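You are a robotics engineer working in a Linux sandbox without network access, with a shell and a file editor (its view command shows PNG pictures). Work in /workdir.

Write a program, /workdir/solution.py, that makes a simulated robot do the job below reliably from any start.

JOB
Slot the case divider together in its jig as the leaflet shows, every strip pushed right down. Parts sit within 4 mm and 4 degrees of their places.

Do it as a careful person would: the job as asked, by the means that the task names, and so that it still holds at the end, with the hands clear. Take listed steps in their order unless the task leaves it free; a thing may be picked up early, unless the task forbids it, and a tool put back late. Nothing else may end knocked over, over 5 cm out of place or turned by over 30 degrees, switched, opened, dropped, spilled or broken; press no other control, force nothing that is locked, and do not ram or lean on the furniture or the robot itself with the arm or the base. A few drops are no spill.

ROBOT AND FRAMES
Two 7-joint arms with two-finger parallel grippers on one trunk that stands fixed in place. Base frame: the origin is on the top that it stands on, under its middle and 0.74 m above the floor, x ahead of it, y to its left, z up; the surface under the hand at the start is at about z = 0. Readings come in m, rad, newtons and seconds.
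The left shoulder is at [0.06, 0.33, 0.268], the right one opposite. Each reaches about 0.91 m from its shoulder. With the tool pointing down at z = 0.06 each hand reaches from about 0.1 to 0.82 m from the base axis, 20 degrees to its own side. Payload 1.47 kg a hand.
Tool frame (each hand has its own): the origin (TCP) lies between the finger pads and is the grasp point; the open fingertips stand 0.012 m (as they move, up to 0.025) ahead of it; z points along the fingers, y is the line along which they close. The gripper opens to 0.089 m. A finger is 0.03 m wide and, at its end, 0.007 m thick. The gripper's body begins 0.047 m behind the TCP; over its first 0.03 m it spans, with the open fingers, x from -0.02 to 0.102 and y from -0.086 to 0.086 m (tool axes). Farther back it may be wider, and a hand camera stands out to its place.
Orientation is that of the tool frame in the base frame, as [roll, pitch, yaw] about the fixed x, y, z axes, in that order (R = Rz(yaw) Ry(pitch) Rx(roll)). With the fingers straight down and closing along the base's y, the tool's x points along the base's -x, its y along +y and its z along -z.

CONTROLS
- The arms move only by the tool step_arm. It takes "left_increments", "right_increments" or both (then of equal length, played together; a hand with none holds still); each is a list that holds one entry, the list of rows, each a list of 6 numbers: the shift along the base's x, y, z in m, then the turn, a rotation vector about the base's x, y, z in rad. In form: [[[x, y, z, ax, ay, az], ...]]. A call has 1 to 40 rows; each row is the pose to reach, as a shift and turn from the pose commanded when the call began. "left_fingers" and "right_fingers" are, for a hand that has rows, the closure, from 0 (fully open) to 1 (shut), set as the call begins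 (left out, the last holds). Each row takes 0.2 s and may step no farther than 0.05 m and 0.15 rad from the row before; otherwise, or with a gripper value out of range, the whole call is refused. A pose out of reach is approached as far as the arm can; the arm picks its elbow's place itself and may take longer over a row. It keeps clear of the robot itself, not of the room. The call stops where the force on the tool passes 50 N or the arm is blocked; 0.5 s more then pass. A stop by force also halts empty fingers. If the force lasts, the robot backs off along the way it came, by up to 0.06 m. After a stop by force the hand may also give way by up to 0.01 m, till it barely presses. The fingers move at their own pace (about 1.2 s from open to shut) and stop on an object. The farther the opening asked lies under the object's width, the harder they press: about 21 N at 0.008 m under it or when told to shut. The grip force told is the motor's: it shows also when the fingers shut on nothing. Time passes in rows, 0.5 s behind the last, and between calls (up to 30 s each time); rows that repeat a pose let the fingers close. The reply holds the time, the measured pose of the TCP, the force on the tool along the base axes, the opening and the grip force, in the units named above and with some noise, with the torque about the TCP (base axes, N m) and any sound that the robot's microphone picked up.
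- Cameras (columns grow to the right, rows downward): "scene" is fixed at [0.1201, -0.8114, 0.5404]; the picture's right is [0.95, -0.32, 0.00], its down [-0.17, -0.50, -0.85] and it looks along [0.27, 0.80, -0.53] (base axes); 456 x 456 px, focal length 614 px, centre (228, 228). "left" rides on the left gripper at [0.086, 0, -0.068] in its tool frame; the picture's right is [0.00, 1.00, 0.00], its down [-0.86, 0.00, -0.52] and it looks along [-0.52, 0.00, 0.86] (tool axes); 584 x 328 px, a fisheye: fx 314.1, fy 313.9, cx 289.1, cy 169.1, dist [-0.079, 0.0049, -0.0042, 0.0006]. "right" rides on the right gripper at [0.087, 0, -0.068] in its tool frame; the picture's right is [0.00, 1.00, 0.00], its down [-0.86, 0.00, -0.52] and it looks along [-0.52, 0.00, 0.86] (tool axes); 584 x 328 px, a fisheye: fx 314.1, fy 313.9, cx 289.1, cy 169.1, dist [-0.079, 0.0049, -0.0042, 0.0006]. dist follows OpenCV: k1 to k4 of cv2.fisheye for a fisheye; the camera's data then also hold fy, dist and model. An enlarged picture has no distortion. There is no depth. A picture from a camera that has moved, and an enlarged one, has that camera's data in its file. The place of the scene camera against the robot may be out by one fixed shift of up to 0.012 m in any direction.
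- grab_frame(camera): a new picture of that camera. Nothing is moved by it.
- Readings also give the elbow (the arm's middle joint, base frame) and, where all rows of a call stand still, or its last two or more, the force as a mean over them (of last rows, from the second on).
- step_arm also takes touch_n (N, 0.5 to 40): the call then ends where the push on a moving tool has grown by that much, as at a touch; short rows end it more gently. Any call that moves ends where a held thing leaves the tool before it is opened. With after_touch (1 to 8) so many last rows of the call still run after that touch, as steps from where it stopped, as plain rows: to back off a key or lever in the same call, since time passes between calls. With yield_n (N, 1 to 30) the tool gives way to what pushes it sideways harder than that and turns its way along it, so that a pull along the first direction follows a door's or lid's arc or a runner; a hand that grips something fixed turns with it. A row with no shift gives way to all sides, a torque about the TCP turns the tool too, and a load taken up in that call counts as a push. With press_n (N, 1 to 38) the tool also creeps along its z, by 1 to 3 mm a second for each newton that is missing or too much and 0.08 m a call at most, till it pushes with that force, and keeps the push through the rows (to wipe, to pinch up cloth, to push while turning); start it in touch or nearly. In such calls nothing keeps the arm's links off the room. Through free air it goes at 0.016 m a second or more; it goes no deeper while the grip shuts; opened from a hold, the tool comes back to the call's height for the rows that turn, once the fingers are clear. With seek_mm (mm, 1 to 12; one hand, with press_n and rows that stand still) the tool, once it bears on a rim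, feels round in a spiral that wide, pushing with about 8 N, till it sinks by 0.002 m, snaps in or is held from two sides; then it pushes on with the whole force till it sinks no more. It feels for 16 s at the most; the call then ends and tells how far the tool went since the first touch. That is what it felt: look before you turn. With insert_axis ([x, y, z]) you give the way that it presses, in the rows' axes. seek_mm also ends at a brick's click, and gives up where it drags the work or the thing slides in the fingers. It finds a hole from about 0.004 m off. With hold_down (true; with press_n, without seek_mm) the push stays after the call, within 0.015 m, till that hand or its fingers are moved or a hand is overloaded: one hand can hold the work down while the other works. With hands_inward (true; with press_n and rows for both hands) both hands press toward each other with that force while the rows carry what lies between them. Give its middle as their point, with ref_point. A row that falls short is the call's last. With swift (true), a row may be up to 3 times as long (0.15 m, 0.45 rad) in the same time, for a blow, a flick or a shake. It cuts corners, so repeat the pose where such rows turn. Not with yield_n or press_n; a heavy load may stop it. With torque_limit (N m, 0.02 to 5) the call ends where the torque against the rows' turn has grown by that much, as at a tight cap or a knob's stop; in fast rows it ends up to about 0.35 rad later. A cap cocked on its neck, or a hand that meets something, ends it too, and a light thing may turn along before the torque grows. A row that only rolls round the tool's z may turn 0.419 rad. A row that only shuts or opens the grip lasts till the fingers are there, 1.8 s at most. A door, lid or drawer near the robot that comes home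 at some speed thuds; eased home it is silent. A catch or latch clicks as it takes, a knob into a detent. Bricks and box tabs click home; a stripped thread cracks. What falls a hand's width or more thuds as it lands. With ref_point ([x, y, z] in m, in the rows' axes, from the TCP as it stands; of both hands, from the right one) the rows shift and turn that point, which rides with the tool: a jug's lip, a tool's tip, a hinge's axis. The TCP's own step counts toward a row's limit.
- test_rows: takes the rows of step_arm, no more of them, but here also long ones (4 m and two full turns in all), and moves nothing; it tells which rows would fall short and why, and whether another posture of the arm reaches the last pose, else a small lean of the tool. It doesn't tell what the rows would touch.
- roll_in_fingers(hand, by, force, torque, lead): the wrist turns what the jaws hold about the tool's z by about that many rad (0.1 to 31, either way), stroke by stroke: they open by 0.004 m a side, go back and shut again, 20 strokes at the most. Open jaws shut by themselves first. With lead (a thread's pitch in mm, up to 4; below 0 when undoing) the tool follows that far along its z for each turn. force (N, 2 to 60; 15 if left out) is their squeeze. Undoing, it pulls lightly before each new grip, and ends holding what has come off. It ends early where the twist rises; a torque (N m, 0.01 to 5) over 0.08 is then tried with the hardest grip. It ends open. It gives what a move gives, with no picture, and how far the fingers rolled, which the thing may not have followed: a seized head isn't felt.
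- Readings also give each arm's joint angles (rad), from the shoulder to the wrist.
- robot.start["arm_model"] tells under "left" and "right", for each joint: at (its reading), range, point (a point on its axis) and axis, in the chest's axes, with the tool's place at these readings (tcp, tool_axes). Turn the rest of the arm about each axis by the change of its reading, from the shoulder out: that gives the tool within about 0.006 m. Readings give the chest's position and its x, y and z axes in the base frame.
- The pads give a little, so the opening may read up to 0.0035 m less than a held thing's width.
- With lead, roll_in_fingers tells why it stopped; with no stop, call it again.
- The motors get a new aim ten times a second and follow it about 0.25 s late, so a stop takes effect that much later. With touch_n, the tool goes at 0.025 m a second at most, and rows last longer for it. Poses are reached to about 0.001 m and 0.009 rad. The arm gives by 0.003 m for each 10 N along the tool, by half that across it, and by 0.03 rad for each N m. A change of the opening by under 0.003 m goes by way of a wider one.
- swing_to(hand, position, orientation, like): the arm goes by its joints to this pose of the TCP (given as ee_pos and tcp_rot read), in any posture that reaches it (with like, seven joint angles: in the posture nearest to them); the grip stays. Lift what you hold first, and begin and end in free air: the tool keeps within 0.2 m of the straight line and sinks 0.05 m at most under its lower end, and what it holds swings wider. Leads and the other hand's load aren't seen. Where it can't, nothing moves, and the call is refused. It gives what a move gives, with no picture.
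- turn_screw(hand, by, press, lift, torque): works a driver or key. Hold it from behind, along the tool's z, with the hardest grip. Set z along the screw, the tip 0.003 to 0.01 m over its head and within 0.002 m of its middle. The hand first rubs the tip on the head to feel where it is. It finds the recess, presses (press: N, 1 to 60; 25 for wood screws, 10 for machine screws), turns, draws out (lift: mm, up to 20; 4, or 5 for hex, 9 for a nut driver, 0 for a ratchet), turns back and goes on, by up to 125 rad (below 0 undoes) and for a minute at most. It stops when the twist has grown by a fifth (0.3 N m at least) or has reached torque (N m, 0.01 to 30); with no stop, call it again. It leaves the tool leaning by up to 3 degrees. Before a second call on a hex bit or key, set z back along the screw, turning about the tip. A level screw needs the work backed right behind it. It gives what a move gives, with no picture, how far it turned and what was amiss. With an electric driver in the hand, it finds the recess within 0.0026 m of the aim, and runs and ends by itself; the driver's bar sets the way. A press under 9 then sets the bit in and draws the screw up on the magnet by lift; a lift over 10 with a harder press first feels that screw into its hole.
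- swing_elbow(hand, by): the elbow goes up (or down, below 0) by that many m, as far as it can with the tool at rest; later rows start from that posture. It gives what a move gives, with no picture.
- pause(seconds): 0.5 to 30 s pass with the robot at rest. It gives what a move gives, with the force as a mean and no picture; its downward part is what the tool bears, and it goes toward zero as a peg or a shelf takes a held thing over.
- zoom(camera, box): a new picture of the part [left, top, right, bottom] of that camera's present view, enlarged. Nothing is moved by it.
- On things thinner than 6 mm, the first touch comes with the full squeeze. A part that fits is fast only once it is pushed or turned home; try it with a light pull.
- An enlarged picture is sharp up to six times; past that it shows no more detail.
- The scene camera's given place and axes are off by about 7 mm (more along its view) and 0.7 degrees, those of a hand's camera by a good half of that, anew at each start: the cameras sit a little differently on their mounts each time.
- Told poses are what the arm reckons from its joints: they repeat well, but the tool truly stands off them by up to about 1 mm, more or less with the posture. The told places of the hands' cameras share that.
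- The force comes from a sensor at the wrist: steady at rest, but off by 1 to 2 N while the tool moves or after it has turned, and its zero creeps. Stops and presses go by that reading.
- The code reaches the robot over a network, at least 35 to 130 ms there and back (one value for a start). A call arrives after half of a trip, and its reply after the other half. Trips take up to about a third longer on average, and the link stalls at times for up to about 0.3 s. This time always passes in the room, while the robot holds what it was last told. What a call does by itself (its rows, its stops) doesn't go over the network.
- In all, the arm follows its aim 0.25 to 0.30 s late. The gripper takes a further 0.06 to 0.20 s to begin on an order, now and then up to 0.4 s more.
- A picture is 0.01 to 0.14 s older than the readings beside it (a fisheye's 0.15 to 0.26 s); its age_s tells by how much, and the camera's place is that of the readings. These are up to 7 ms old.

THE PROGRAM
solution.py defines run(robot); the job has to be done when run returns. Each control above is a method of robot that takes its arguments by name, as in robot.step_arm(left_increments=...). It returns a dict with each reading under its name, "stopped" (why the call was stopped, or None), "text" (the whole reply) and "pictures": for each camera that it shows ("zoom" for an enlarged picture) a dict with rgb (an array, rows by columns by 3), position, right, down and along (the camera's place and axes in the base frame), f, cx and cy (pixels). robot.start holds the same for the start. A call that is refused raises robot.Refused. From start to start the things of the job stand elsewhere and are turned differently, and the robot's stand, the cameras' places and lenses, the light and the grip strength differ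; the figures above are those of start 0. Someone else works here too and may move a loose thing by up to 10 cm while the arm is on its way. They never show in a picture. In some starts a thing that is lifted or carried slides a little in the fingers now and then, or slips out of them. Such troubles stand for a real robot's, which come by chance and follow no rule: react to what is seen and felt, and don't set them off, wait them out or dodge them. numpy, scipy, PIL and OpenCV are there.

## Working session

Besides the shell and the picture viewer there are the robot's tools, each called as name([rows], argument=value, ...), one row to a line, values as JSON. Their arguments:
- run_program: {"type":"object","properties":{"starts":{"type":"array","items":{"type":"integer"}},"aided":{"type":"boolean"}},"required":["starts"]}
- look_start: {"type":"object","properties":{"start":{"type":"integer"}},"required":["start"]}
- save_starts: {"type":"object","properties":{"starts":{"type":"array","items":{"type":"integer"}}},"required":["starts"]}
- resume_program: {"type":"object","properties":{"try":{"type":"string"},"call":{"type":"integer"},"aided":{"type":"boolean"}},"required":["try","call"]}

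Start 0 reads:
clock: 0.0
left_ee_pos: [0.4475, 0.1182, 0.2629]
left_tcp_rot: [-3.141, 0.0, 3.14]
left_wrist_force: [0.0, 0.0, 0.0]
left_torque: [0.0, 0.0, 0.0]
left_finger_gap: 0.0887
left_grip_force: 0.1
left_joint angles: [0.468, -0.115, 0.03, 2.066, 0.003, 1.189, -2.646]
left_elbow: [0.076, 0.32, 0.5651]
right_ee_pos: [0.4076, -0.2186, 0.3213]
right_tcp_rot: [3.141, 0.0, 3.14]
right_wrist_force: [0.0, 0.0, 0.0]
right_torque: [0.0, 0.0, 0.0]
right_finger_gap: 0.0887
right_grip_force: 0.1
right_joint angles: [1.365, -0.614, -0.787, 2.133, -0.422, 1.48, -2.423]
right_elbow: [0.0681, -0.4729, 0.5291]
chest position: [-0.0001, 0.0001, 0.2679]
chest axes: [[1.0, -0.0004, 0.0], [0.0004, 1.0, 0.0], [0.0, 0.0, 1.0]]
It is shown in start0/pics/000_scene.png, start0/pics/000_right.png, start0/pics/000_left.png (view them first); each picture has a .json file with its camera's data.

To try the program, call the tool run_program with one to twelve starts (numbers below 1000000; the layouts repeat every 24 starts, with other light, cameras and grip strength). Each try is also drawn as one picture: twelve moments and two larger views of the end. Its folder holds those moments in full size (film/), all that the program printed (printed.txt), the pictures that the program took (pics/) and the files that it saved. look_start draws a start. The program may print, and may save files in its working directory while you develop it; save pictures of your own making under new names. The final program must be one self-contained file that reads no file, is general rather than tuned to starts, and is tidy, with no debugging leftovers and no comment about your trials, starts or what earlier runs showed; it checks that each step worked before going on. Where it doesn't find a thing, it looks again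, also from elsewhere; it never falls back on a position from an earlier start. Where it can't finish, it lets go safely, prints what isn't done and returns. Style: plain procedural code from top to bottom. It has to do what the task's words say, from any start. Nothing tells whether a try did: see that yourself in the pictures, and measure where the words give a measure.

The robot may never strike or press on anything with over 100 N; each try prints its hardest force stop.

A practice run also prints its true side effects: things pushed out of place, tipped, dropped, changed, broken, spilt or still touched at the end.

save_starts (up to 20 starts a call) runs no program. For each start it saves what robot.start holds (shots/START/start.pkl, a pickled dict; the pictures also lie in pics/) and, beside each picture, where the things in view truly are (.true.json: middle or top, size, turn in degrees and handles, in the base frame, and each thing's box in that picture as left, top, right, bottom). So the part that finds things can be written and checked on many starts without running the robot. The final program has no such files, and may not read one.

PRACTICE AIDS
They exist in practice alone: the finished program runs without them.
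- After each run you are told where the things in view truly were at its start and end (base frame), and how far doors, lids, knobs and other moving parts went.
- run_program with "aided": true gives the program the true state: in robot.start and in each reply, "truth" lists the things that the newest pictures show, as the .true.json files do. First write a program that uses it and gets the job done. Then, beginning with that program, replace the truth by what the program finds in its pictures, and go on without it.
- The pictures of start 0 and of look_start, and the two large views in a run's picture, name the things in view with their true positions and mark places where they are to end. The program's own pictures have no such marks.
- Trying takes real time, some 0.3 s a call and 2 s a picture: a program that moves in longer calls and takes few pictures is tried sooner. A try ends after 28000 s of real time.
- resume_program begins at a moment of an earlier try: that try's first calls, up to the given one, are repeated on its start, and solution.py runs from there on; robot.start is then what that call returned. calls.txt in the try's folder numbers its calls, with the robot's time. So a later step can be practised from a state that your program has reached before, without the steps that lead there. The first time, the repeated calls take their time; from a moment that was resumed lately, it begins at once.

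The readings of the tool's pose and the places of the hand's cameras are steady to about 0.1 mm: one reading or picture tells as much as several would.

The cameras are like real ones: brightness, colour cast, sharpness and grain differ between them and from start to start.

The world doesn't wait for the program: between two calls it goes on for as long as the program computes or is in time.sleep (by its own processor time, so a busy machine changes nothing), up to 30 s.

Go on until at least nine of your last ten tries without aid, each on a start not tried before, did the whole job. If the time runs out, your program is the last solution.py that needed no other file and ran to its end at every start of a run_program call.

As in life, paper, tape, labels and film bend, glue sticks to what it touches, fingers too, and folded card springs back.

```bash
cd /workdir; ls -laR . | head -50; cat start0/pics/*.json; nproc; free -g; python3 -V
```

```text
.:
total 16
drwxr-xr-x  4 agent agent 4096 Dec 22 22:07 .
drwxr-xr-x 22 root  root  4096 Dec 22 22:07 ..
drwxr-xr-x  2 agent agent 4096 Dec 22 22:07 pics
drwxr-xr-x  3 agent agent 4096 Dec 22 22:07 start0

./pics:
total 8
drwxr-xr-x 2 agent agent 4096 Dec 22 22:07 .
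drwxr-xr-x 4 agent agent 4096 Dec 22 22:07 ..

./start0:
total 12
drwxr-xr-x 3 agent agent 4096 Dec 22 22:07 .
drwxr-xr-x 4 agent agent 4096 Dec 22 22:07 ..
drwxr-xr-x 2 agent agent 4096 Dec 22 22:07 pics

./start0/pics:
total 896
drwxr-xr-x 2 agent agent   4096 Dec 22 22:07 .
drwxr-xr-x 3 agent agent   4096 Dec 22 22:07 ..
-rw-r--r-- 1 agent agent    270 Jan  1  1970 000_left.json
-rw-r--r-- 1 agent agent 247804 Jan  1  1970 000_left.png
-rw-r--r-- 1 agent agent    271 Jan  1  1970 000_right.json
-rw-r--r-- 1 agent agent 302458 Jan  1  1970 000_right.png
-rw-r--r-- 1 agent agent    199 Jan  1  1970 000_scene.json
-rw-r--r-- 1 agent agent 343949 Jan  1  1970 000_scene.png
{"position": [0.3604, 0.1182, 0.3306], "right": [0.001, 1.0, 0.0007], "down": [0.8564, -0.0013, 0.5163], "along": [0.5163, 0.0002, -0.8564], "f": 314.1, "cx": 289.1, "cy": 169.1, "fy": 313.9, "dist": [-0.079, 0.0049, -0.0042, 0.0006], "model": "fisheye", "age_s": 0.226}{"position": [0.3208, -0.2193, 0.3885], "right": [0.0009, 1.0, 0.0012], "down": [0.8564, -0.0015, 0.5163], "along": [0.5163, 0.0006, -0.8564], "f": 314.1, "cx": 289.1, "cy": 169.1, "fy": 313.9, "dist": [-0.079, 0.0049, -0.0042, 0.0006], "model": "fisheye", "age_s": 0.21}{"position": [0.1201, -0.8114, 0.5404], "right": [0.9459, -0.3244, 0.0], "down": [-0.1723, -0.5025, -0.8472], "along": [0.2748, 0.8014, -0.5312], "f": 613.5, "cx": 228.0, "cy": 228.0, "age_s": 0.083}2
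               total        used        free      shared  buff/cache   available
Mem:               3           0           3           0           0           3
Swap:              0           0           0
Python 3.13.15
```

View /workdir/start0/pics/000_scene.png

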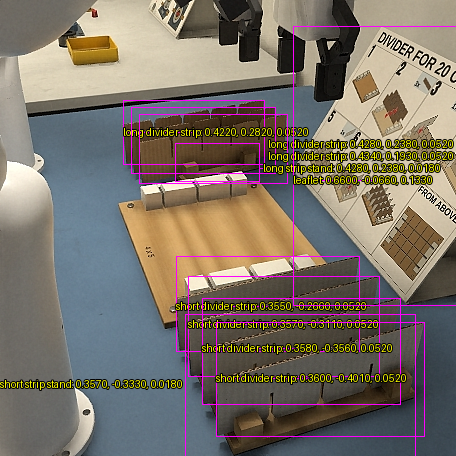

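View /workdir/start0/pics/000_right.png

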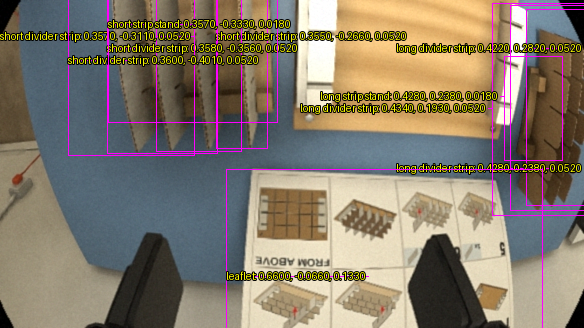

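View /workdir/start0/pics/000_left.png

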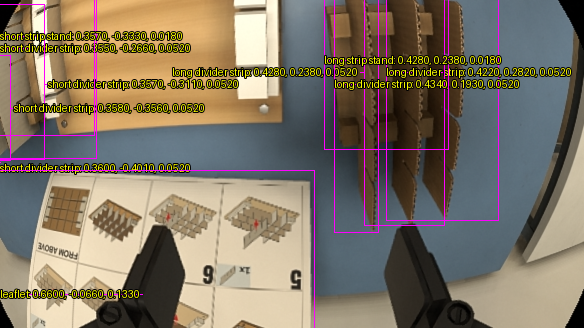

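save_starts(starts=[0,1,2,3,4,5,6,7,8,9,10,11,12,13,14,15,16,17,18,19])

```text
shots/0: start.pkl, pics/000_scene.true.json, pics/000_right.true.json, pics/000_left.true.json
shots/1: start.pkl, pics/000_scene.true.json, pics/000_right.true.json, pics/000_left.true.json
shots/2: start.pkl, pics/000_scene.true.json, pics/000_right.true.json, pics/000_left.true.json
shots/3: start.pkl, pics/000_scene.true.json, pics/000_right.true.json, pics/000_left.true.json
shots/4: start.pkl, pics/000_scene.true.json, pics/000_right.true.json, pics/000_left.true.json
shots/5: start.pkl, pics/000_scene.true.json, pics/000_right.true.json, pics/000_left.true.json
shots/6: start.pkl, pics/000_scene.true.json, pics/000_right.true.json, pics/000_left.true.json
shots/7: start.pkl, pics/000_scene.true.json, pics/000_right.true.json, pics/000_left.true.json
shots/8: start.pkl, pics/000_scene.true.json, pics/000_right.true.json, pics/000_left.true.json
shots/9: start.pkl, pics/000_scene.true.json, pics/000_right.true.json, pics/000_left.true.json
shots/10: start.pkl, pics/000_scene.true.json, pics/000_right.true.json, pics/000_left.true.json
shots/11: start.pkl, pics/000_scene.true.json, pics/000_right.true.json, pics/000_left.true.json
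shots/12: start.pkl, pics/000_scene.true.json, pics/000_right.true.json, pics/000_left.true.json
shots/13: start.pkl, pics/000_scene.true.json, pics/000_right.true.json, pics/000_left.true.json
shots/14: start.pkl, pics/000_scene.true.json, pics/000_right.true.json, pics/000_left.true.json
shots/15: start.pkl, pics/000_scene.true.json, pics/000_right.true.json, pics/000_left.true.json
shots/16: start.pkl, pics/000_scene.true.json, pics/000_right.true.json, pics/000_left.true.json
shots/17: start.pkl, pics/000_scene.true.json, pics/000_right.true.json, pics/000_left.true.json
shots/18: start.pkl, pics/000_scene.true.json, pics/000_right.true.json, pics/000_left.true.json
shots/19: start.pkl, pics/000_scene.true.json, pics/000_right.true.json, pics/000_left.true.json
```

save_starts(starts=[20,21,22,23])

```text
shots/20: start.pkl, pics/000_scene.true.json, pics/000_right.true.json, pics/000_left.true.json
shots/21: start.pkl, pics/000_scene.true.json, pics/000_right.true.json, pics/000_left.true.json
shots/22: start.pkl, pics/000_scene.true.json, pics/000_right.true.json, pics/000_left.true.json
shots/23: start.pkl, pics/000_scene.true.json, pics/000_right.true.json, pics/000_left.true.json
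```

```bash
cd /workdir; ls shots/0 shots/0/pics; cat shots/0/pics/000_scene.true.json; echo; python3 -c "
import pickle
d=pickle.load(open('shots/0/start.pkl','rb'))
for k,v in d.items():
    if k!='pictures': print(k, v)
print({k:{a:(b if a!='rgb' else b.shape) for a,b in v.items()} for k,v in d['pictures'].items()})
"; pip list 2>/dev/null
```

```text
shots/0:
pics
start.pkl

shots/0/pics:
000_left.json
000_left.png
000_left.true.json
000_right.json
000_right.png
000_right.true.json
000_scene.json
000_scene.png
000_scene.true.json
{"time_s": 0.0, "things": [{"name": "long divider strip", "centre": [0.422, 0.282, 0.052], "size": [0.3, 0.003, 0.08], "yaw": 8.0, "tilt": 0, "foot_top_z": [0.012, 0.092], "box": [123, 100, 264, 164]}, {"name": "long divider strip", "centre": [0.428, 0.238, 0.052], "size": [0.3, 0.003, 0.08], "yaw": 8.0, "tilt": 0, "foot_top_z": [0.012, 0.092], "box": [131, 107, 275, 173]}, {"name": "long divider strip", "centre": [0.434, 0.193, 0.052], "size": [0.3, 0.003, 0.08], "yaw": 8.0, "tilt": 0, "foot_top_z": [0.012, 0.092], "box": [139, 114, 287, 183]}, {"name": "short divider strip", "centre": [0.355, -0.266, 0.052], "size": [0.24, 0.003, 0.08], "yaw": 2.0, "tilt": 0, "foot_top_z": [0.012, 0.092], "box": [176, 256, 359, 351]}, {"name": "short divider strip", "centre": [0.357, -0.311, 0.052], "size": [0.24, 0.003, 0.08], "yaw": 2.0, "tilt": 0, "foot_top_z": [0.012, 0.092], "box": [188, 276, 379, 376]}, {"name": "short divider strip", "centre": [0.358, -0.356, 0.052], "size": [0.24, 0.003, 0.08], "yaw": 2.0, "tilt": 0, "foot_top_z": [0.012, 0.092], "box": [202, 298, 400, 404]}, {"name": "short divider strip", "centre": [0.36, -0.401, 0.052], "size": [0.24, 0.003, 0.08], "yaw": 2.0, "tilt": 0, "foot_top_z": [0.012, 0.092], "box": [216, 322, 424, 436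]}, {"name": "long strip stand", "centre": [0.428, 0.238, 0.018], "size": [0.134, 0.16, 0.036], "yaw": -82.0, "tilt": 0, "foot_top_z": [0.0, 0.036], "box": [175, 143, 259, 181]}, {"name": "leaflet", "centre": [0.66, -0.066, 0.133], "size": [0.42, 0.193, 0.265], "yaw": -93.0, "tilt": 0, "foot_top_z": [0.0, 0.265], "box": [293, 26, 456, 305]}, {"name": "short strip stand", "centre": [0.357, -0.333, 0.018], "size": [0.179, 0.22, 0.036], "yaw": -88.0, "tilt": 0, "foot_top_z": [0.0, 0.036], "box": [185, 314, 415, 456]}]}
stopped None
text clock: 0.0
left_ee_pos: [0.4475, 0.1182, 0.2629]
left_tcp_rot: [-3.141, 0.0, 3.14]
left_wrist_force: [0.0, 0.0, 0.0]
left_torque: [0.0, 0.0, 0.0]
left_finger_gap: 0.0887
left_grip_force: 0.1
left_joint angles: [0.468, -0.115, 0.03, 2.066, 0.003, 1.189, -2.646]
left_elbow: [0.076, 0.32, 0.5651]
right_ee_pos: [0.4076, -0.2186, 0.3213]
right_tcp_rot: [3.141, 0.0, 3.14]
right_wrist_force: [0.0, 0.0, 0.0]
right_torque: [0.0, 0.0, 0.0]
right_finger_gap: 0.0887
right_grip_force: 0.1
right_joint angles: [1.365, -0.614, -0.787, 2.133, -0.422, 1.48, -2.423]
right_elbow: [0.0681, -0.4729, 0.5291]
chest position: [-0.0001, 0.0001, 0.2679]
chest axes: [[1.0, -0.0004, 0.0], [0.0004, 1.0, 0.0], [0.0, 0.0, 1.0]]
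clock 0.0
left_ee_pos [0.4475, 0.1182, 0.2629]
left_tcp_rot [-3.141, 0.0, 3.14]
left_wrist_force [0.0, 0.0, 0.0]
left_torque [0.0, 0.0, 0.0]
left_finger_gap 0.0887
left_grip_force 0.1
left_joint angles [0.468, -0.115, 0.03, 2.066, 0.003, 1.189, -2.646]
left_elbow [0.076, 0.32, 0.5651]
right_ee_pos [0.4076, -0.2186, 0.3213]
right_tcp_rot [3.141, 0.0, 3.14]
right_wrist_force [0.0, 0.0, 0.0]
right_torque [0.0, 0.0, 0.0]
right_finger_gap 0.0887
right_grip_force 0.1
right_joint angles [1.365, -0.614, -0.787, 2.133, -0.422, 1.48, -2.423]
right_elbow [0.0681, -0.4729, 0.5291]
chest position [-0.0001, 0.0001, 0.2679]
chest axes [[1.0, -0.0004, 0.0], [0.0004, 1.0, 0.0], [0.0, 0.0, 1.0]]
arm_model {'left': {'at': [0.46862, -0.11502, 0.03037, 2.06699, 0.00384, 1.18892, -2.64505], 'range': [[-3.05433, 3.05433], [-2.02458, 2.05949], [-3.05433, 3.05433], [-0.05236, 3.15905], [-3.05433, 3.05433], [-1.65806, 3.10669], [-3.05433, 3.05433]], 'point': [[0.06, 0.33, 0.0], [0.06, 0.33, 0.0], [0.03, 0.3452, 0.2911], [0.0758, 0.3202, 0.2971], [0.3804, 0.1545, 0.2416], [0.3804, 0.1545, 0.2416], [0.4472, 0.1182, 0.1447]], 'axis': [[0.0, 0.0, -1.0], [0.4516, 0.8922, 0.0], [0.1024, -0.0518, -0.9934], [0.4783, 0.8782, 0.0035], [-0.8158, 0.4428, 0.372], [0.477, 0.8789, -0.0001], [-0.0006, 0.0005, 1.0]], 'slides': [False, False, False, False, False, False, False], 'tcp': [0.4473, 0.1182, -0.0051], 'tool_axes': [[-1.0, 0.0008, -0.0006], [0.0008, 1.0, -0.0005], [0.0006, -0.0005, -1.0]]}, 'right': {'at': [1.36537, -0.61418, -0.78732, 2.13192, -0.42289, 1.48004, -2.42217], 'range': [[-3.05433, 3.05433], [-2.02458, 2.05949], [-3.05433, 3.05433], [-0.05236, 3.15905], [-3.05433, 3.05433], [-1.65806, 3.10669], [-3.05433, 3.05433]], 'point': [[0.06, -0.33, 0.0], [0.06, -0.33, 0.0], [0.0255, -0.4953, 0.2395],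 [0.0681, -0.4732, 0.2608], [0.3506, -0.2683, 0.3002], [0.3506, -0.2683, 0.3002], [0.4078, -0.2183, 0.2032]], 'axis': [[0.0, 0.0, 1.0], [-0.979, 0.204, 0.0], [-0.1176, -0.5641, 0.8173], [-0.5727, 0.7108, 0.4083], [0.7494, 0.6559, -0.0906], [-0.6586, 0.7525, -0.0004], [0.0004, -0.0003, -1.0]], 'slides': [False, False, False, False, False, False, False], 'tcp': [0.4078, -0.2183, 0.0534], 'tool_axes': [[-1.0, 0.0005, -0.0004], [0.0005, 1.0, -0.0003], [0.0004, -0.0003, -1.0]]}}
{'scene': {'position': array([ 0.1201, -0.8114,  0.5404]), 'right': array([ 0.9459, -0.3244,  0.    ]), 'down': array([-0.1723, -0.5025, -0.8472]), 'along': array([ 0.2748,  0.8014, -0.5312]), 'f': 613.5, 'cx': 228.0, 'cy': 228.0, 'age_s': 0.083, 'rgb': (456, 456, 3)}, 'right': {'position': array([ 0.3208, -0.2193,  0.3885]), 'right': array([9.0e-04, 1.0e+00, 1.2e-03]), 'down': array([ 0.8564, -0.0015,  0.5163]), 'along': array([ 5.163e-01,  6.000e-04, -8.564e-01]), 'f': 314.1, 'cx': 289.1, 'cy': 169.1, 'fy': 313.9, 'dist': array([-0.079 ,  0.0049, -0.0042,  0.0006]), 'model': 'fisheye', 'age_s': 0.21, 'rgb': (328, 584, 3)}, 'left': {'position': array([0.3604, 0.1182, 0.3306]), 'right': array([1.e-03, 1.e+00, 7.e-04]), 'down': array([ 0.8564, -0.0013,  0.5163]), 'along': array([ 5.163e-01,  2.000e-04, -8.564e-01]), 'f': 314.1, 'cx': 289.1, 'cy': 169.1, 'fy': 313.9, 'dist': array([-0.079 ,  0.0049, -0.0042,  0.0006]), 'model': 'fisheye', 'age_s': 0.226, 'rgb': (328, 584, 3)}}
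```

```bash
cd /workdir; python3 -c "
import pickle, numpy as np
from PIL import Image
for n,rng in enumerate([range(0,12),range(12,24)]):
    ims=[pickle.load(open(f'shots/{i}/start.pkl','rb'))['pictures']['scene']['rgb'] for i in rng]
    Image.fromarray(np.vstack([np.hstack(ims[i:i+4]) for i in range(0,12,4)])).save(f'/tmp/m{n}.png')
"
```

```text
(no output)
```

View /tmp/m0.png

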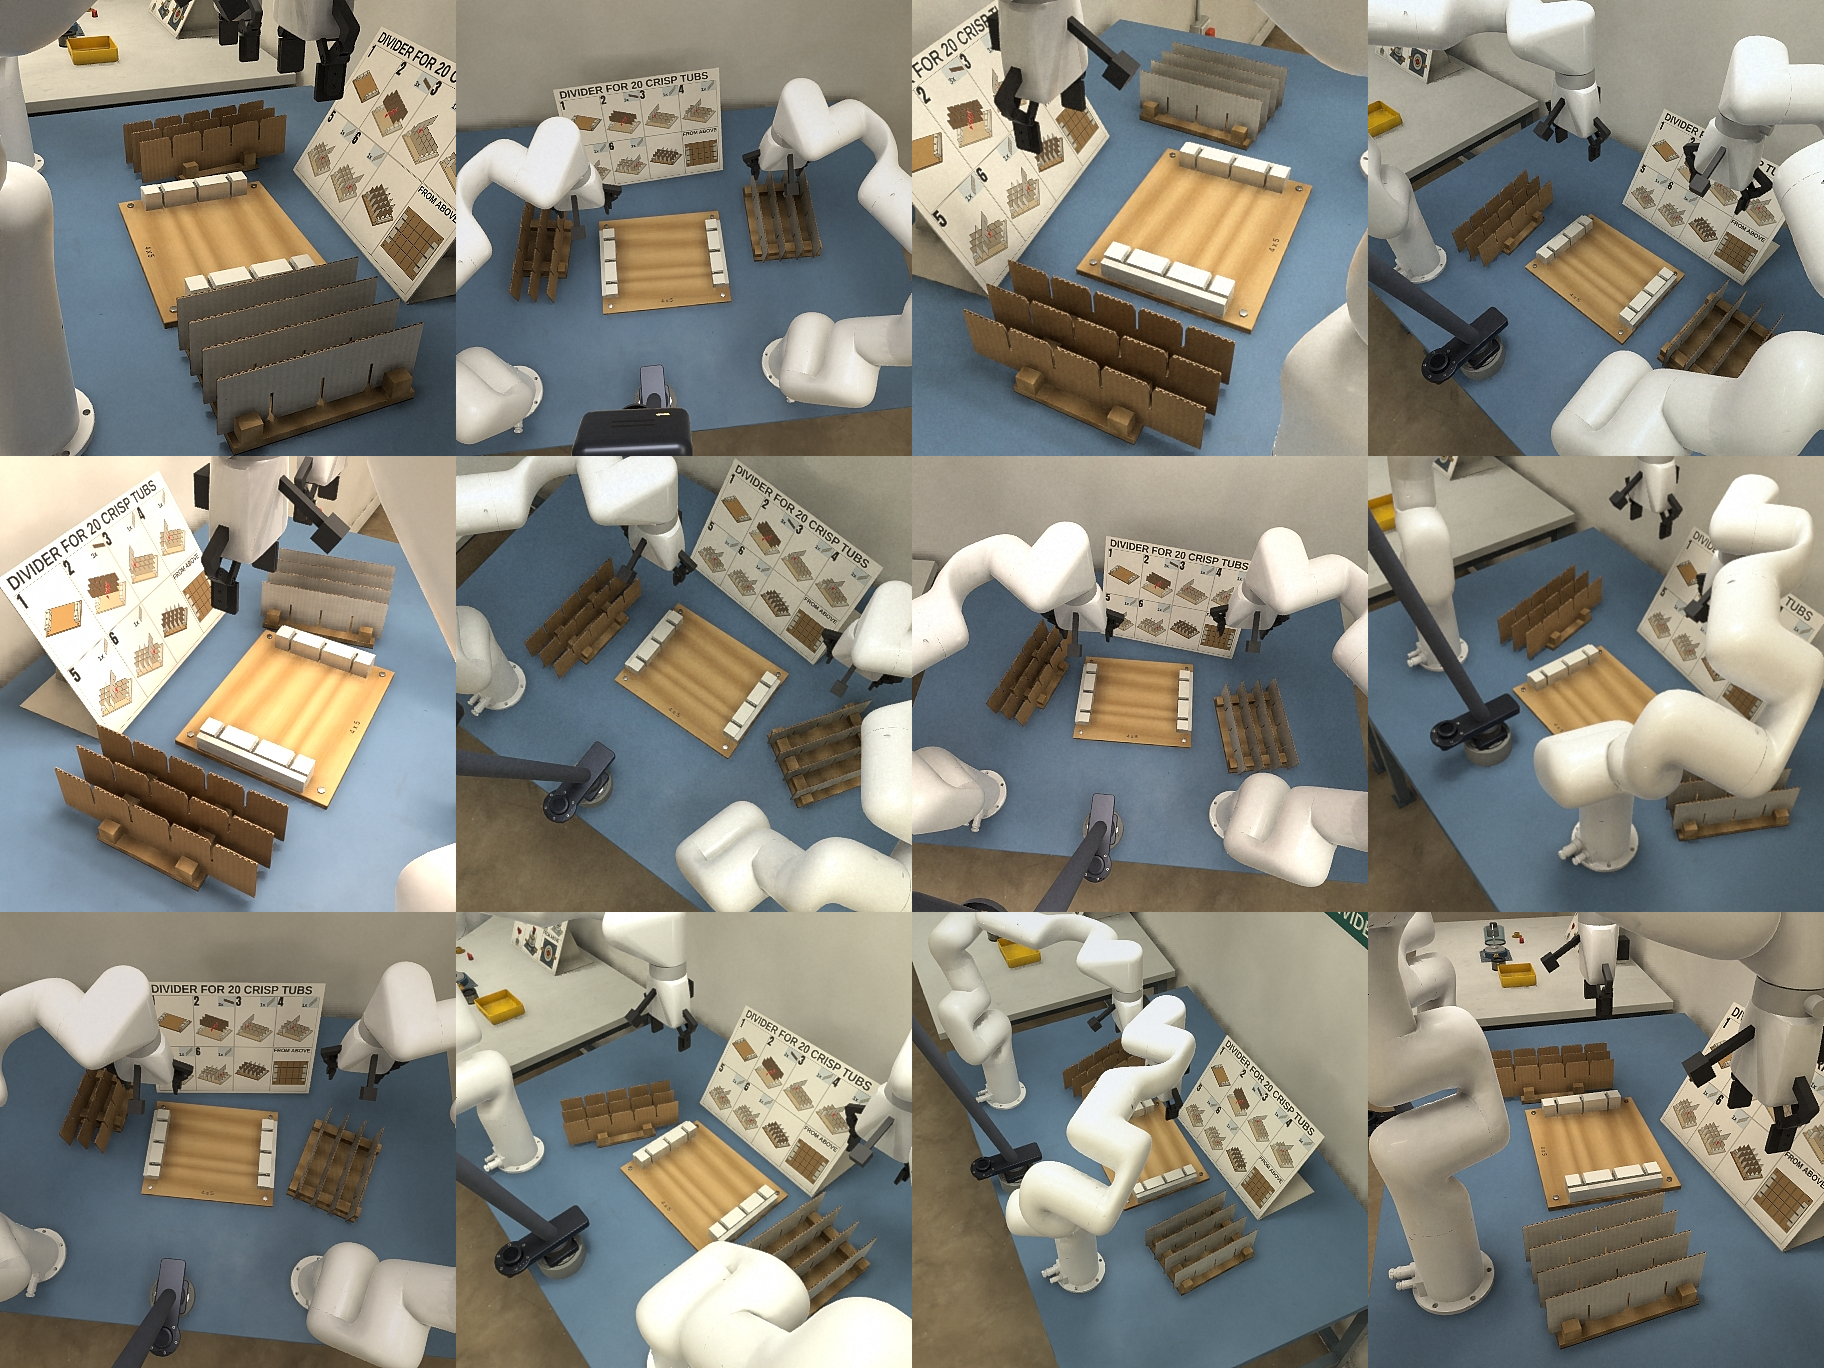

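View /tmp/m1.png

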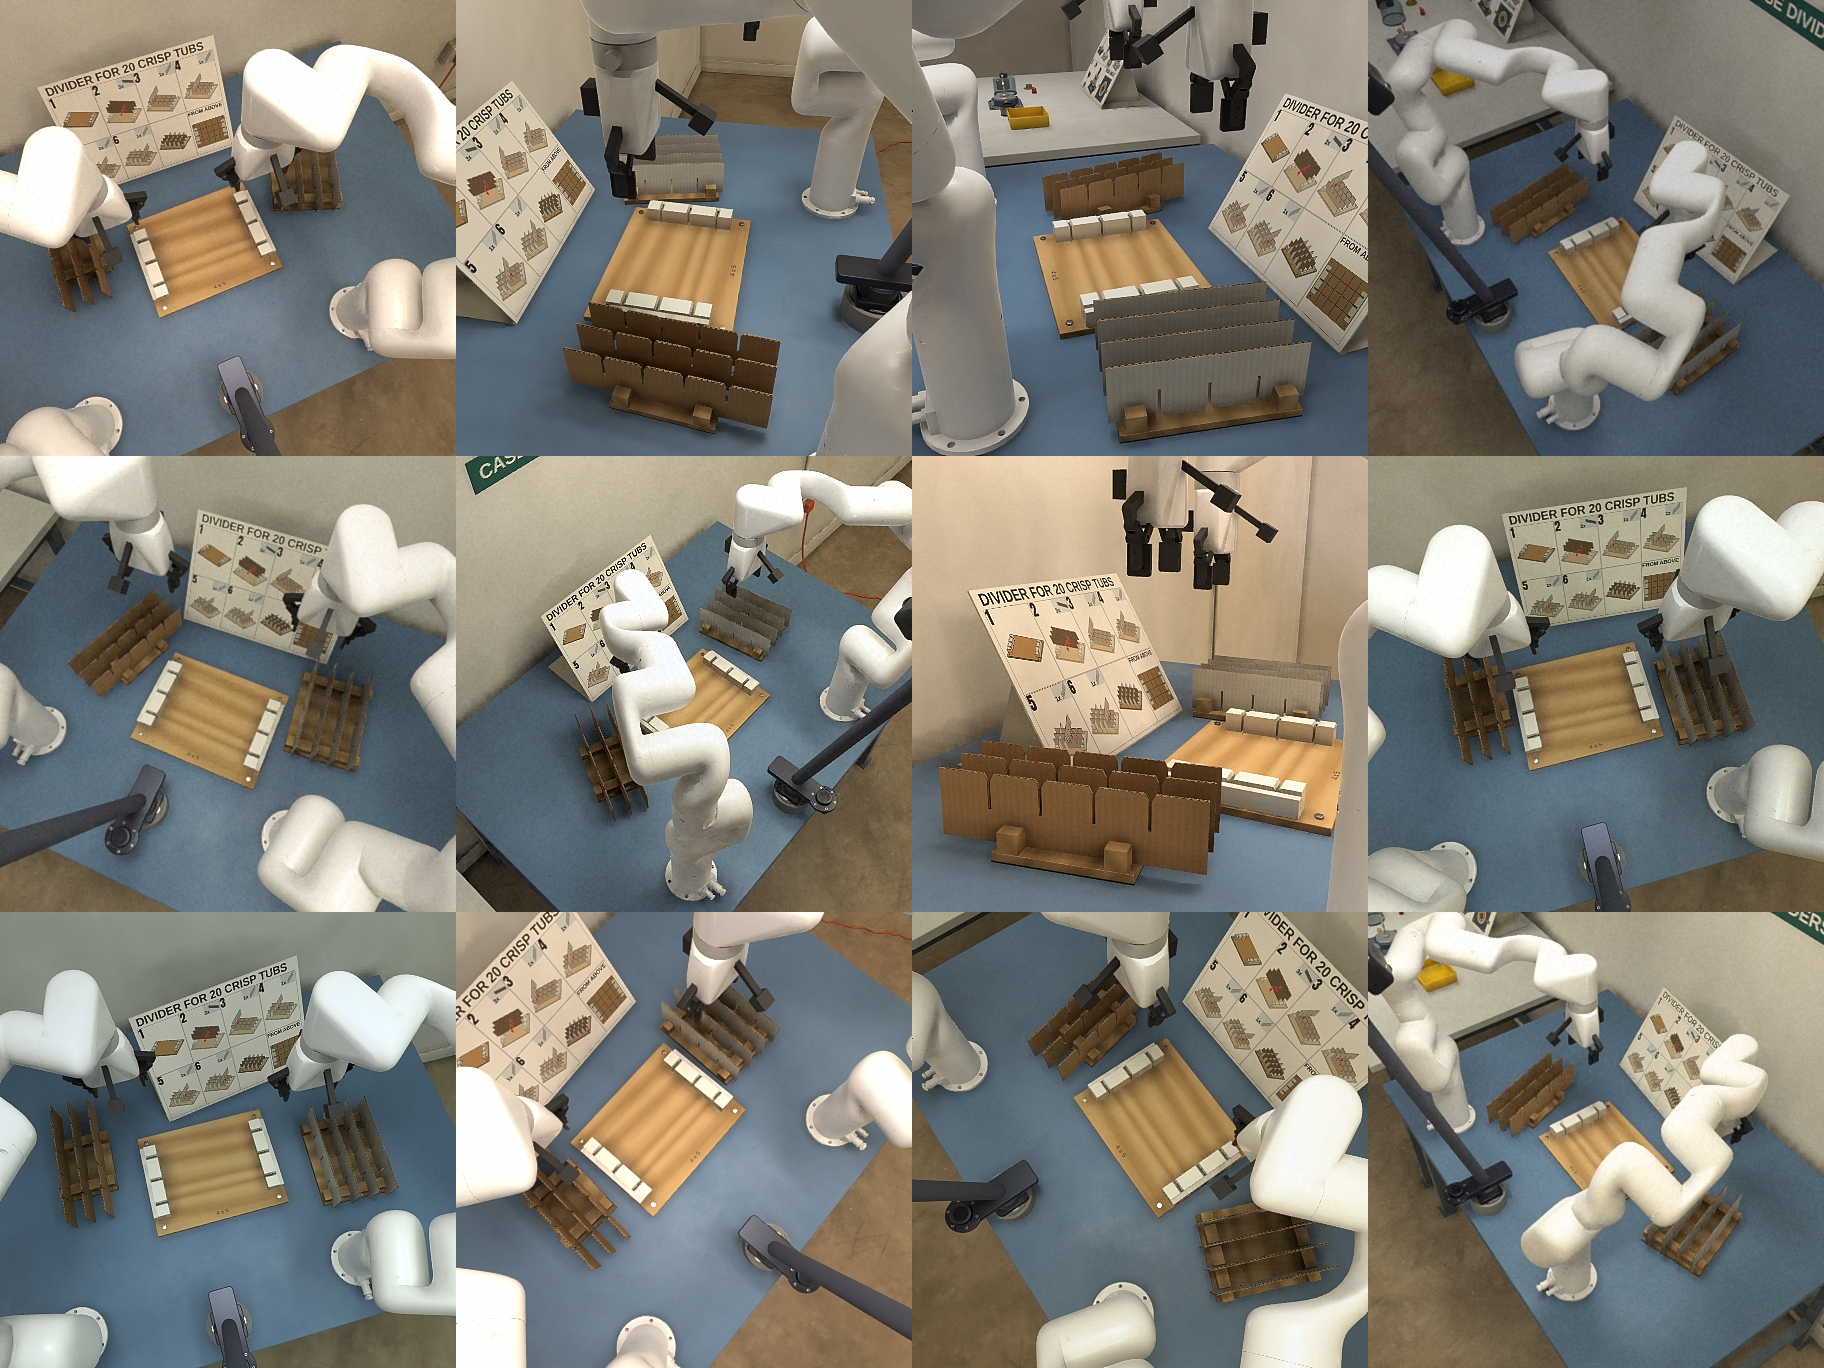

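```bash
cd /workdir; python3 -c "
import json,pickle
for i in range(24):
    T={}
    for c in ['scene','left','right']:
        for t in json.load(open(f'shots/{i}/pics/000_{c}.true.json'))['things']:
            T[(t['name'],tuple(t['centre']))]=t
    d=pickle.load(open(f'shots/{i}/start.pkl','rb'))
    s=''
    for n in ['long strip stand','short strip stand','leaflet']:
        for k,t in T.items():
            if k[0]==n: s+=f' {n[:5]} {t[\"centre\"][:2]} {t[\"yaw\"]}'
    print(i,s,len(T), set(tuple(t['size']) for k,t in T.items() if 'divider' in k[0]), d['left_ee_pos'],d['right_ee_pos'])
    if i<24: print('     ',d['chest position'], d['left_tcp_rot'], d['pictures']['left']['f'],d['pictures']['right']['f'],d['pictures']['left']['rgb'].shape, d['pictures']['left'].get('dist'), (d['pictures']['left']['position']-d['left_ee_pos']).round(3), d['pictures']['left']['along'])
"
```

```text
0  long  [0.428, 0.238] -82.0 short [0.357, -0.333] -88.0 leafl [0.66, -0.066] -93.0 10 {(0.3, 0.003, 0.08), (0.24, 0.003, 0.08)} [0.4475, 0.1182, 0.2629] [0.4076, -0.2186, 0.3213]
      [-0.0001, 0.0001, 0.2679] [-3.141, 0.0, 3.14] 314.1 314.1 (328, 584, 3) [-0.079   0.0049 -0.0042  0.0006] [-0.087  0.     0.068] [ 5.163e-01  2.000e-04 -8.564e-01]
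1  long  [0.426, 0.262] -98.0 short [0.443, -0.383] -90.0 leafl [0.701, -0.03] -86.0 10 {(0.3, 0.003, 0.08), (0.24, 0.003, 0.08)} [0.3763, 0.108, 0.324] [0.448, -0.3244, 0.2846]
      [0.0001, 0.0001, 0.2681] [3.141, 0.0, 3.14] 314.1 314.1 (328, 584, 3) [-0.079   0.0049 -0.0042  0.0006] [-0.086 -0.     0.068] [ 0.5183 -0.002  -0.8552]
2  long  [0.33, 0.249] -90.0 short [0.418, -0.377] -94.0 leafl [0.636, 0.003] -86.0 10 {(0.3, 0.003, 0.08), (0.24, 0.003, 0.08)} [0.4473, 0.1181, 0.257] [0.3772, -0.2684, 0.362]
      [0.0002, -0.0001, 0.268] [-3.142, 0.0, 3.14] 314.1 314.1 (328, 584, 3) [-0.079   0.0049 -0.0042  0.0006] [-0.086 -0.     0.068] [ 5.165e-01  6.000e-04 -8.563e-01]
3  long  [0.3, 0.259] -81.0 short [0.364, -0.385] -92.0 leafl [0.671, -0.141] -94.0 10 {(0.3, 0.003, 0.08), (0.24, 0.003, 0.08)} [0.3873, 0.0577, 0.3423] [0.439, -0.2539, 0.354]
      [0.0001, -0.0001, 0.2681] [-3.142, 0.0, 3.141] 314.1 314.1 (328, 584, 3) [-0.079   0.0049 -0.0042  0.0006] [-0.086 -0.001  0.068] [ 5.177e-01 -4.000e-04 -8.556e-01]
4  long  [0.41, 0.244] -89.0 short [0.414, -0.34] -79.0 leafl [0.679, -0.04] -88.0 10 {(0.3, 0.003, 0.08), (0.24, 0.003, 0.08)} [0.3777, 0.1027, 0.3365] [0.4131, -0.2071, 0.2931]
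      [0.0, -0.0001, 0.268] [-3.14, 0.0, 3.141] 314.1 314.1 (328, 584, 3) [-0.079   0.0049 -0.0042  0.0006] [-0.087 -0.     0.068] [ 0.5165 -0.0011 -0.8562]
5  long  [0.307, 0.259] -93.0 short [0.371, -0.392] -125.0 leafl [0.67, -0.055] -98.0 10 {(0.3, 0.003, 0.08), (0.24, 0.003, 0.08)} [0.3826, 0.0816, 0.3461] [0.46, -0.3357, 0.2565]
      [0.0001, -0.0, 0.2681] [-3.142, 0.0, 3.139] 314.1 314.1 (328, 584, 3) [-0.079   0.0049 -0.0042  0.0006] [-0.086  0.     0.068] [ 0.5173 -0.0009 -0.8558]
6  long  [0.407, 0.252] -109.0 short [0.294, -0.387] -79.0 leafl [0.646, -0.14] -98.0 10 {(0.3, 0.003, 0.08), (0.24, 0.003, 0.08)} [0.387, 0.0591, 0.3188] [0.4481, -0.2948, 0.2787]
      [-0.0001, -0.0002, 0.2679] [-3.14, 0.001, 3.14] 314.1 314.1 (328, 584, 3) [-0.079   0.0049 -0.0042  0.0006] [-0.087  0.001  0.068] [ 0.5193 -0.0025 -0.8546]
7  long  [0.347, 0.264] -74.0 short [0.312, -0.384] -117.0 leafl [0.584, -0.105] -95.0 10 {(0.3, 0.003, 0.08), (0.24, 0.003, 0.08)} [0.4868, 0.0731, 0.342] [0.3768, -0.2684, 0.3256]
      [-0.0001, -0.0001, 0.2682] [-3.14, 0.0, 3.14] 314.1 314.1 (328, 584, 3) [-0.079   0.0049 -0.0042  0.0006] [-0.087 -0.001  0.068] [ 0.5177 -0.0021 -0.8556]
8  long  [0.478, 0.253] -98.0 short [0.344, -0.367] -108.0 leafl [0.634, -0.078] -84.0 10 {(0.3, 0.003, 0.08), (0.24, 0.003, 0.08)} [0.3856, 0.0677, 0.3022] [0.4713, -0.344, 0.2698]
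      [0.0001, -0.0001, 0.268] [-3.142, 0.0, 3.142] 314.1 314.1 (328, 584, 3) [-0.079   0.0049 -0.0042  0.0006] [-0.086 -0.     0.068] [ 5.179e-01  1.000e-04 -8.554e-01]
9  long  [0.327, 0.244] -115.0 short [0.377, -0.343] -96.0 leafl [0.634, -0.048] -92.0 10 {(0.3, 0.003, 0.08), (0.24, 0.003, 0.08)} [0.4376, 0.1513, 0.293] [0.4952, -0.354, 0.2696]
      [-0.0, 0.0001, 0.2681] [-3.14, 0.002, -3.141] 314.1 314.1 (328, 584, 3) [-0.079   0.0049 -0.0042  0.0006] [-0.088  0.     0.068] [ 0.5196 -0.0018 -0.8544]
10  long  [0.39, 0.271] -72.0 short [0.362, -0.395] -84.0 leafl [0.621, -0.168] -85.0 10 {(0.3, 0.003, 0.08), (0.24, 0.003, 0.08)} [0.379, 0.0978, 0.3082] [0.3466, -0.1828, 0.3586]
      [0.0003, 0.0002, 0.2682] [-3.141, 0.0, 3.14] 314.1 314.1 (328, 584, 3) [-0.079   0.0049 -0.0042  0.0006] [-0.087  0.001  0.068] [ 0.5186 -0.0018 -0.855 ]
11  long  [0.311, 0.219] -94.0 short [0.301, -0.384] -84.0 leafl [0.657, -0.179] -81.0 10 {(0.3, 0.003, 0.08), (0.24, 0.003, 0.08)} [0.3879, 0.0552, 0.2835] [0.4734, -0.4189, 0.3057]
      [-0.0, 0.0001, 0.268] [3.142, -0.001, 3.141] 314.1 314.1 (328, 584, 3) [-0.079   0.0049 -0.0042  0.0006] [-0.086  0.001  0.068] [ 5.144e-01 -2.000e-04 -8.575e-01]
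12  long  [0.47, 0.25] -91.0 short [0.452, -0.382] -111.0 leafl [0.707, -0.036] -92.0 10 {(0.3, 0.003, 0.08), (0.24, 0.003, 0.08)} [0.3746, 0.1143, 0.2953] [0.3482, -0.1787, 0.3327]
      [-0.0001, -0.0001, 0.268] [-3.141, 0.0, -3.141] 314.1 314.1 (328, 584, 3) [-0.079   0.0049 -0.0042  0.0006] [-0.087  0.     0.068] [ 0.517  -0.0028 -0.856 ]
13  long  [0.308, 0.203] -93.0 short [0.439, -0.347] -75.0 leafl [0.701, -0.06] -89.0 10 {(0.3, 0.003, 0.08), (0.24, 0.003, 0.08)} [0.3805, 0.0919, 0.3089] [0.2924, -0.656, 0.2813]
      [-0.0, -0.0, 0.268] [-3.142, 0.0, 3.14] 314.1 314.1 (328, 584, 3) [-0.079   0.0049 -0.0042  0.0006] [-0.086  0.     0.068] [ 0.5179 -0.001  -0.8554]
14  long  [0.378, 0.221] -75.0 short [0.334, -0.347] -97.0 leafl [0.63, -0.154] -88.0 10 {(0.3, 0.003, 0.08), (0.24, 0.003, 0.08)} [0.3762, 0.1096, 0.3414] [0.4064, -0.222, 0.3159]
      [-0.0001, -0.0001, 0.268] [3.14, 0.0, -3.142] 314.1 314.1 (328, 584, 3) [-0.079   0.0049 -0.0042  0.0006] [-0.087 -0.     0.068] [ 0.5159  0.001  -0.8566]
15  long  [0.292, 0.266] -79.0 short [0.386, -0.34] -84.0 leafl [0.686, -0.035] -82.0 10 {(0.3, 0.003, 0.08), (0.24, 0.003, 0.08)} [0.3786, 0.1001, 0.2995] [0.393, -0.2445, 0.3346]
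      [-0.0001, 0.0, 0.2679] [-3.14, 0.0, -3.14] 314.1 314.1 (328, 584, 3) [-0.079   0.0049 -0.0042  0.0006] [-0.087 -0.     0.068] [ 0.5164 -0.0014 -0.8564]
16  long  [0.351, 0.228] -109.0 short [0.366, -0.328] -85.0 leafl [0.607, -0.063] -87.0 10 {(0.3, 0.003, 0.08), (0.24, 0.003, 0.08)} [0.3734, 0.1187, 0.354] [0.4051, -0.2241, 0.3197]
      [-0.0002, 0.0, 0.268] [3.141, 0.0, 3.141] 314.1 314.1 (328, 584, 3) [-0.079   0.0049 -0.0042  0.0006] [-0.087 -0.     0.068] [ 5.177e-01 -2.000e-04 -8.556e-01]
17  long  [0.41, 0.252] -115.0 short [0.448, -0.368] -81.0 leafl [0.698, -0.068] -90.0 10 {(0.3, 0.003, 0.08), (0.24, 0.003, 0.08)} [0.4562, 0.0776, 0.2791] [0.3903, -0.2486, 0.3436]
      [0.0, -0.0001, 0.268] [-3.142, 0.0, 3.14] 314.1 314.1 (328, 584, 3) [-0.079   0.0049 -0.0042  0.0006] [-0.086 -0.001  0.068] [ 0.5178 -0.0009 -0.8555]
18  long  [0.386, 0.254] -80.0 short [0.331, -0.344] -89.0 leafl [0.569, -0.064] -91.0 10 {(0.3, 0.003, 0.08), (0.24, 0.003, 0.08)} [0.3871, 0.0589, 0.3045] [0.4032, -0.2272, 0.2645]
      [0.0002, -0.0, 0.2678] [-3.14, 0.002, 3.14] 314.1 314.1 (328, 584, 3) [-0.079   0.0049 -0.0042  0.0006] [-0.086 -0.     0.068] [ 0.516  -0.0013 -0.8566]
19  long  [0.426, 0.201] -88.0 short [0.309, -0.337] -91.0 leafl [0.678, -0.171] -94.0 10 {(0.3, 0.003, 0.08), (0.24, 0.003, 0.08)} [0.3838, 0.0772, 0.3327] [0.3218, -0.2228, 0.3622]
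      [-0.0001, -0.0001, 0.2681] [-3.142, 0.0, 3.14] 314.1 314.1 (328, 584, 3) [-0.079   0.0049 -0.0042  0.0006] [-0.086 -0.     0.068] [ 5.173e-01  6.000e-04 -8.557e-01]
20  long  [0.452, 0.254] -90.0 short [0.303, -0.389] -92.0 leafl [0.648, -0.167] -80.0 10 {(0.3, 0.003, 0.08), (0.24, 0.003, 0.08)} [0.491, 0.0928, 0.3043] [0.3797, -0.2636, 0.3136]
      [0.0, -0.0, 0.2681] [3.141, 0.002, 3.141] 314.1 314.1 (328, 584, 3) [-0.079   0.0049 -0.0042  0.0006] [-0.087  0.     0.068] [ 0.5184  0.001  -0.8551]
21  long  [0.392, 0.214] -94.0 short [0.411, -0.326] -92.0 leafl [0.701, -0.039] -87.0 10 {(0.3, 0.003, 0.08), (0.24, 0.003, 0.08)} [0.4411, 0.1397, 0.2668] [0.3896, -0.2497, 0.3059]
      [0.0, -0.0, 0.268] [-3.141, 0.0, 3.14] 314.1 314.1 (328, 584, 3) [-0.079   0.0049 -0.0042  0.0006] [-0.087  0.     0.068] [ 5.167e-01  1.000e-04 -8.562e-01]
22  long  [0.369, 0.238] -77.0 short [0.365, -0.38] -113.0 leafl [0.681, -0.035] -88.0 10 {(0.3, 0.003, 0.08), (0.24, 0.003, 0.08)} [0.384, 0.0774, 0.332] [0.3878, -0.2518, 0.2855]
      [-0.0001, -0.0001, 0.2679] [3.14, 0.0, 3.14] 314.1 314.1 (328, 584, 3) [-0.079   0.0049 -0.0042  0.0006] [-0.086 -0.     0.068] [ 0.5161 -0.0015 -0.8565]
23  long  [0.291, 0.246] -71.0 short [0.405, -0.391] -72.0 leafl [0.694, 0.016] -95.0 10 {(0.3, 0.003, 0.08), (0.24, 0.003, 0.08)} [0.3811, 0.0901, 0.3] [0.5403, -0.3049, 0.2524]
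      [0.0, 0.0001, 0.268] [3.14, 0.0, -3.141] 314.1 314.1 (328, 584, 3) [-0.079   0.0049 -0.0042  0.0006] [-0.087 -0.001  0.068] [ 5.174e-01 -4.000e-04 -8.557e-01]
```

look_start(start=1)

```text
clock: 0.0
left_ee_pos: [0.3763, 0.108, 0.324]
left_tcp_rot: [3.141, 0.0, 3.14]
left_wrist_force: [0.0, 0.0, 0.0]
left_torque: [0.0, 0.0, 0.0]
left_finger_gap: 0.0888
left_grip_force: 0.0
left_joint angles: [0.777, -0.318, -0.14, 2.086, -0.045, 1.372, -2.489]
left_elbow: [0.0351, 0.3651, 0.5631]
right_ee_pos: [0.448, -0.3244, 0.2846]
right_tcp_rot: [-3.142, 0.0, 3.14]
right_wrist_force: [0.0, 0.0, 0.0]
right_torque: [0.0, 0.0, 0.0]
right_finger_gap: 0.0888
right_grip_force: 0.0
right_joint angles: [1.162, -0.571, -0.923, 2.164, -0.456, 1.368, -2.717]
right_elbow: [0.0461, -0.468, 0.5318]
chest position: [0.0001, 0.0001, 0.2681]
chest axes: [[1.0, -0.0004, 0.0], [0.0004, 1.0, 0.0], [0.0, 0.0, 1.0]]
pictures: runs/003_start1/pics/000_scene.png, runs/003_start1/pics/000_right.png, runs/003_start1/pics/000_left.png
```

```bash
cd /workdir; cat > lib0.py <<'EOF'
import numpy as np, pickle, cv2
from scipy.spatial.transform import Rotation as Rot
DOWN = np.diag([-1.0, 1.0, -1.0])
class S: pass
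def Rz(a): return Rot.from_rotvec([0,0,a]).as_matrix()
def Ry(a): return Rot.from_rotvec([0,a,0]).as_matrix()
def init(robot):
    S.robot=robot; S.last=robot.start; S.n=0
def pose(h): return np.array(S.last[h+'_ee_pos']), Rot.from_euler('xyz',S.last[h+'_tcp_rot']).as_matrix()
def move(h,p,R,step=0.04,ast=0.13,fingers=None,**kw):
    p0,R0=pose(h); d=np.array(p)-p0; rv=Rot.from_matrix(R@R0.T).as_rotvec()
    n=int(min(40,max(1,np.ceil(max(np.linalg.norm(d)/step,np.linalg.norm(rv)/ast)))))
    rows=[[float(x) for x in np.r_[d,rv]*(i+1)/n] for i in range(n)]
    a={h+'_increments':[rows]}
    if fingers is not None: a[h+'_fingers']=fingers
    S.last=S.robot.step_arm(**a,**kw)
    print(h,'move',np.round(p,4),'->',S.last[h+'_ee_pos'],S.last[h+'_tcp_rot'],'F',S.last[h+'_wrist_force'],'T',S.last[h+'_torque'],'gap',S.last[h+'_finger_gap'],S.last[h+'_grip_force'],S.last['stopped'],S.last['clock'],list(S.last.get('pictures',{})))
    return S.last
def keep(name,r):
    S.n+=1
    pickle.dump(dict(r=dict(r),last={k:v for k,v in S.last.items() if k!='pictures'}),open(f'{S.n:03d}_{name}.pkl','wb'))
def shot(cam,name=''):
    r=S.robot.grab_frame(camera=cam); keep(cam+name,r); return r
def zoom(cam,box,name=''):
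    r=S.robot.zoom(camera=cam,box=[int(b) for b in box]); keep('z'+cam+name,r); return r
EOF
cat lib0.py > solution.py; cat >> solution.py <<'EOF'
def run(robot):
    init(robot)
    print(robot.start.get('truth'))
    r=move('right',[0.40,-0.42,0.30],DOWN); print(r['text'])
    move('left',[0.42,0.0,0.30],Ry(-0.4)@DOWN)
    r=shot('left'); print(r['text'], r.keys())
    r=zoom('left',[100,0,480,328]); print(r['text'], {k:(v if k!='rgb' else v.shape) for k,v in r['pictures']['zoom'].items()})
    move('left',[0.40,0.30,0.30],DOWN)
    shot('scene')
    r=zoom('scene',[90,60,280,190]); print(r['text'], {k:(v if k!='rgb' else v.shape) for k,v in r['pictures']['zoom'].items()})
    for b in [[95,70,185,145],[175,65,265,140],[100,120,190,195],[180,115,270,190]]: zoom('scene',b)
    move('left',[0.36,-0.06,0.22],DOWN)
    r=shot('left'); print(r.get('truth'))
    r=zoom('left',[0,0,584,328]); print(r['text'], {k:(v if k!='rgb' else v.shape) for k,v in r['pictures']['zoom'].items()})
    r=zoom('left',[80,0,240,160]); print(r['text'], {k:(v if k!='rgb' else v.shape) for k,v in r['pictures']['zoom'].items()})
EOF
```

```text
(no output)
```

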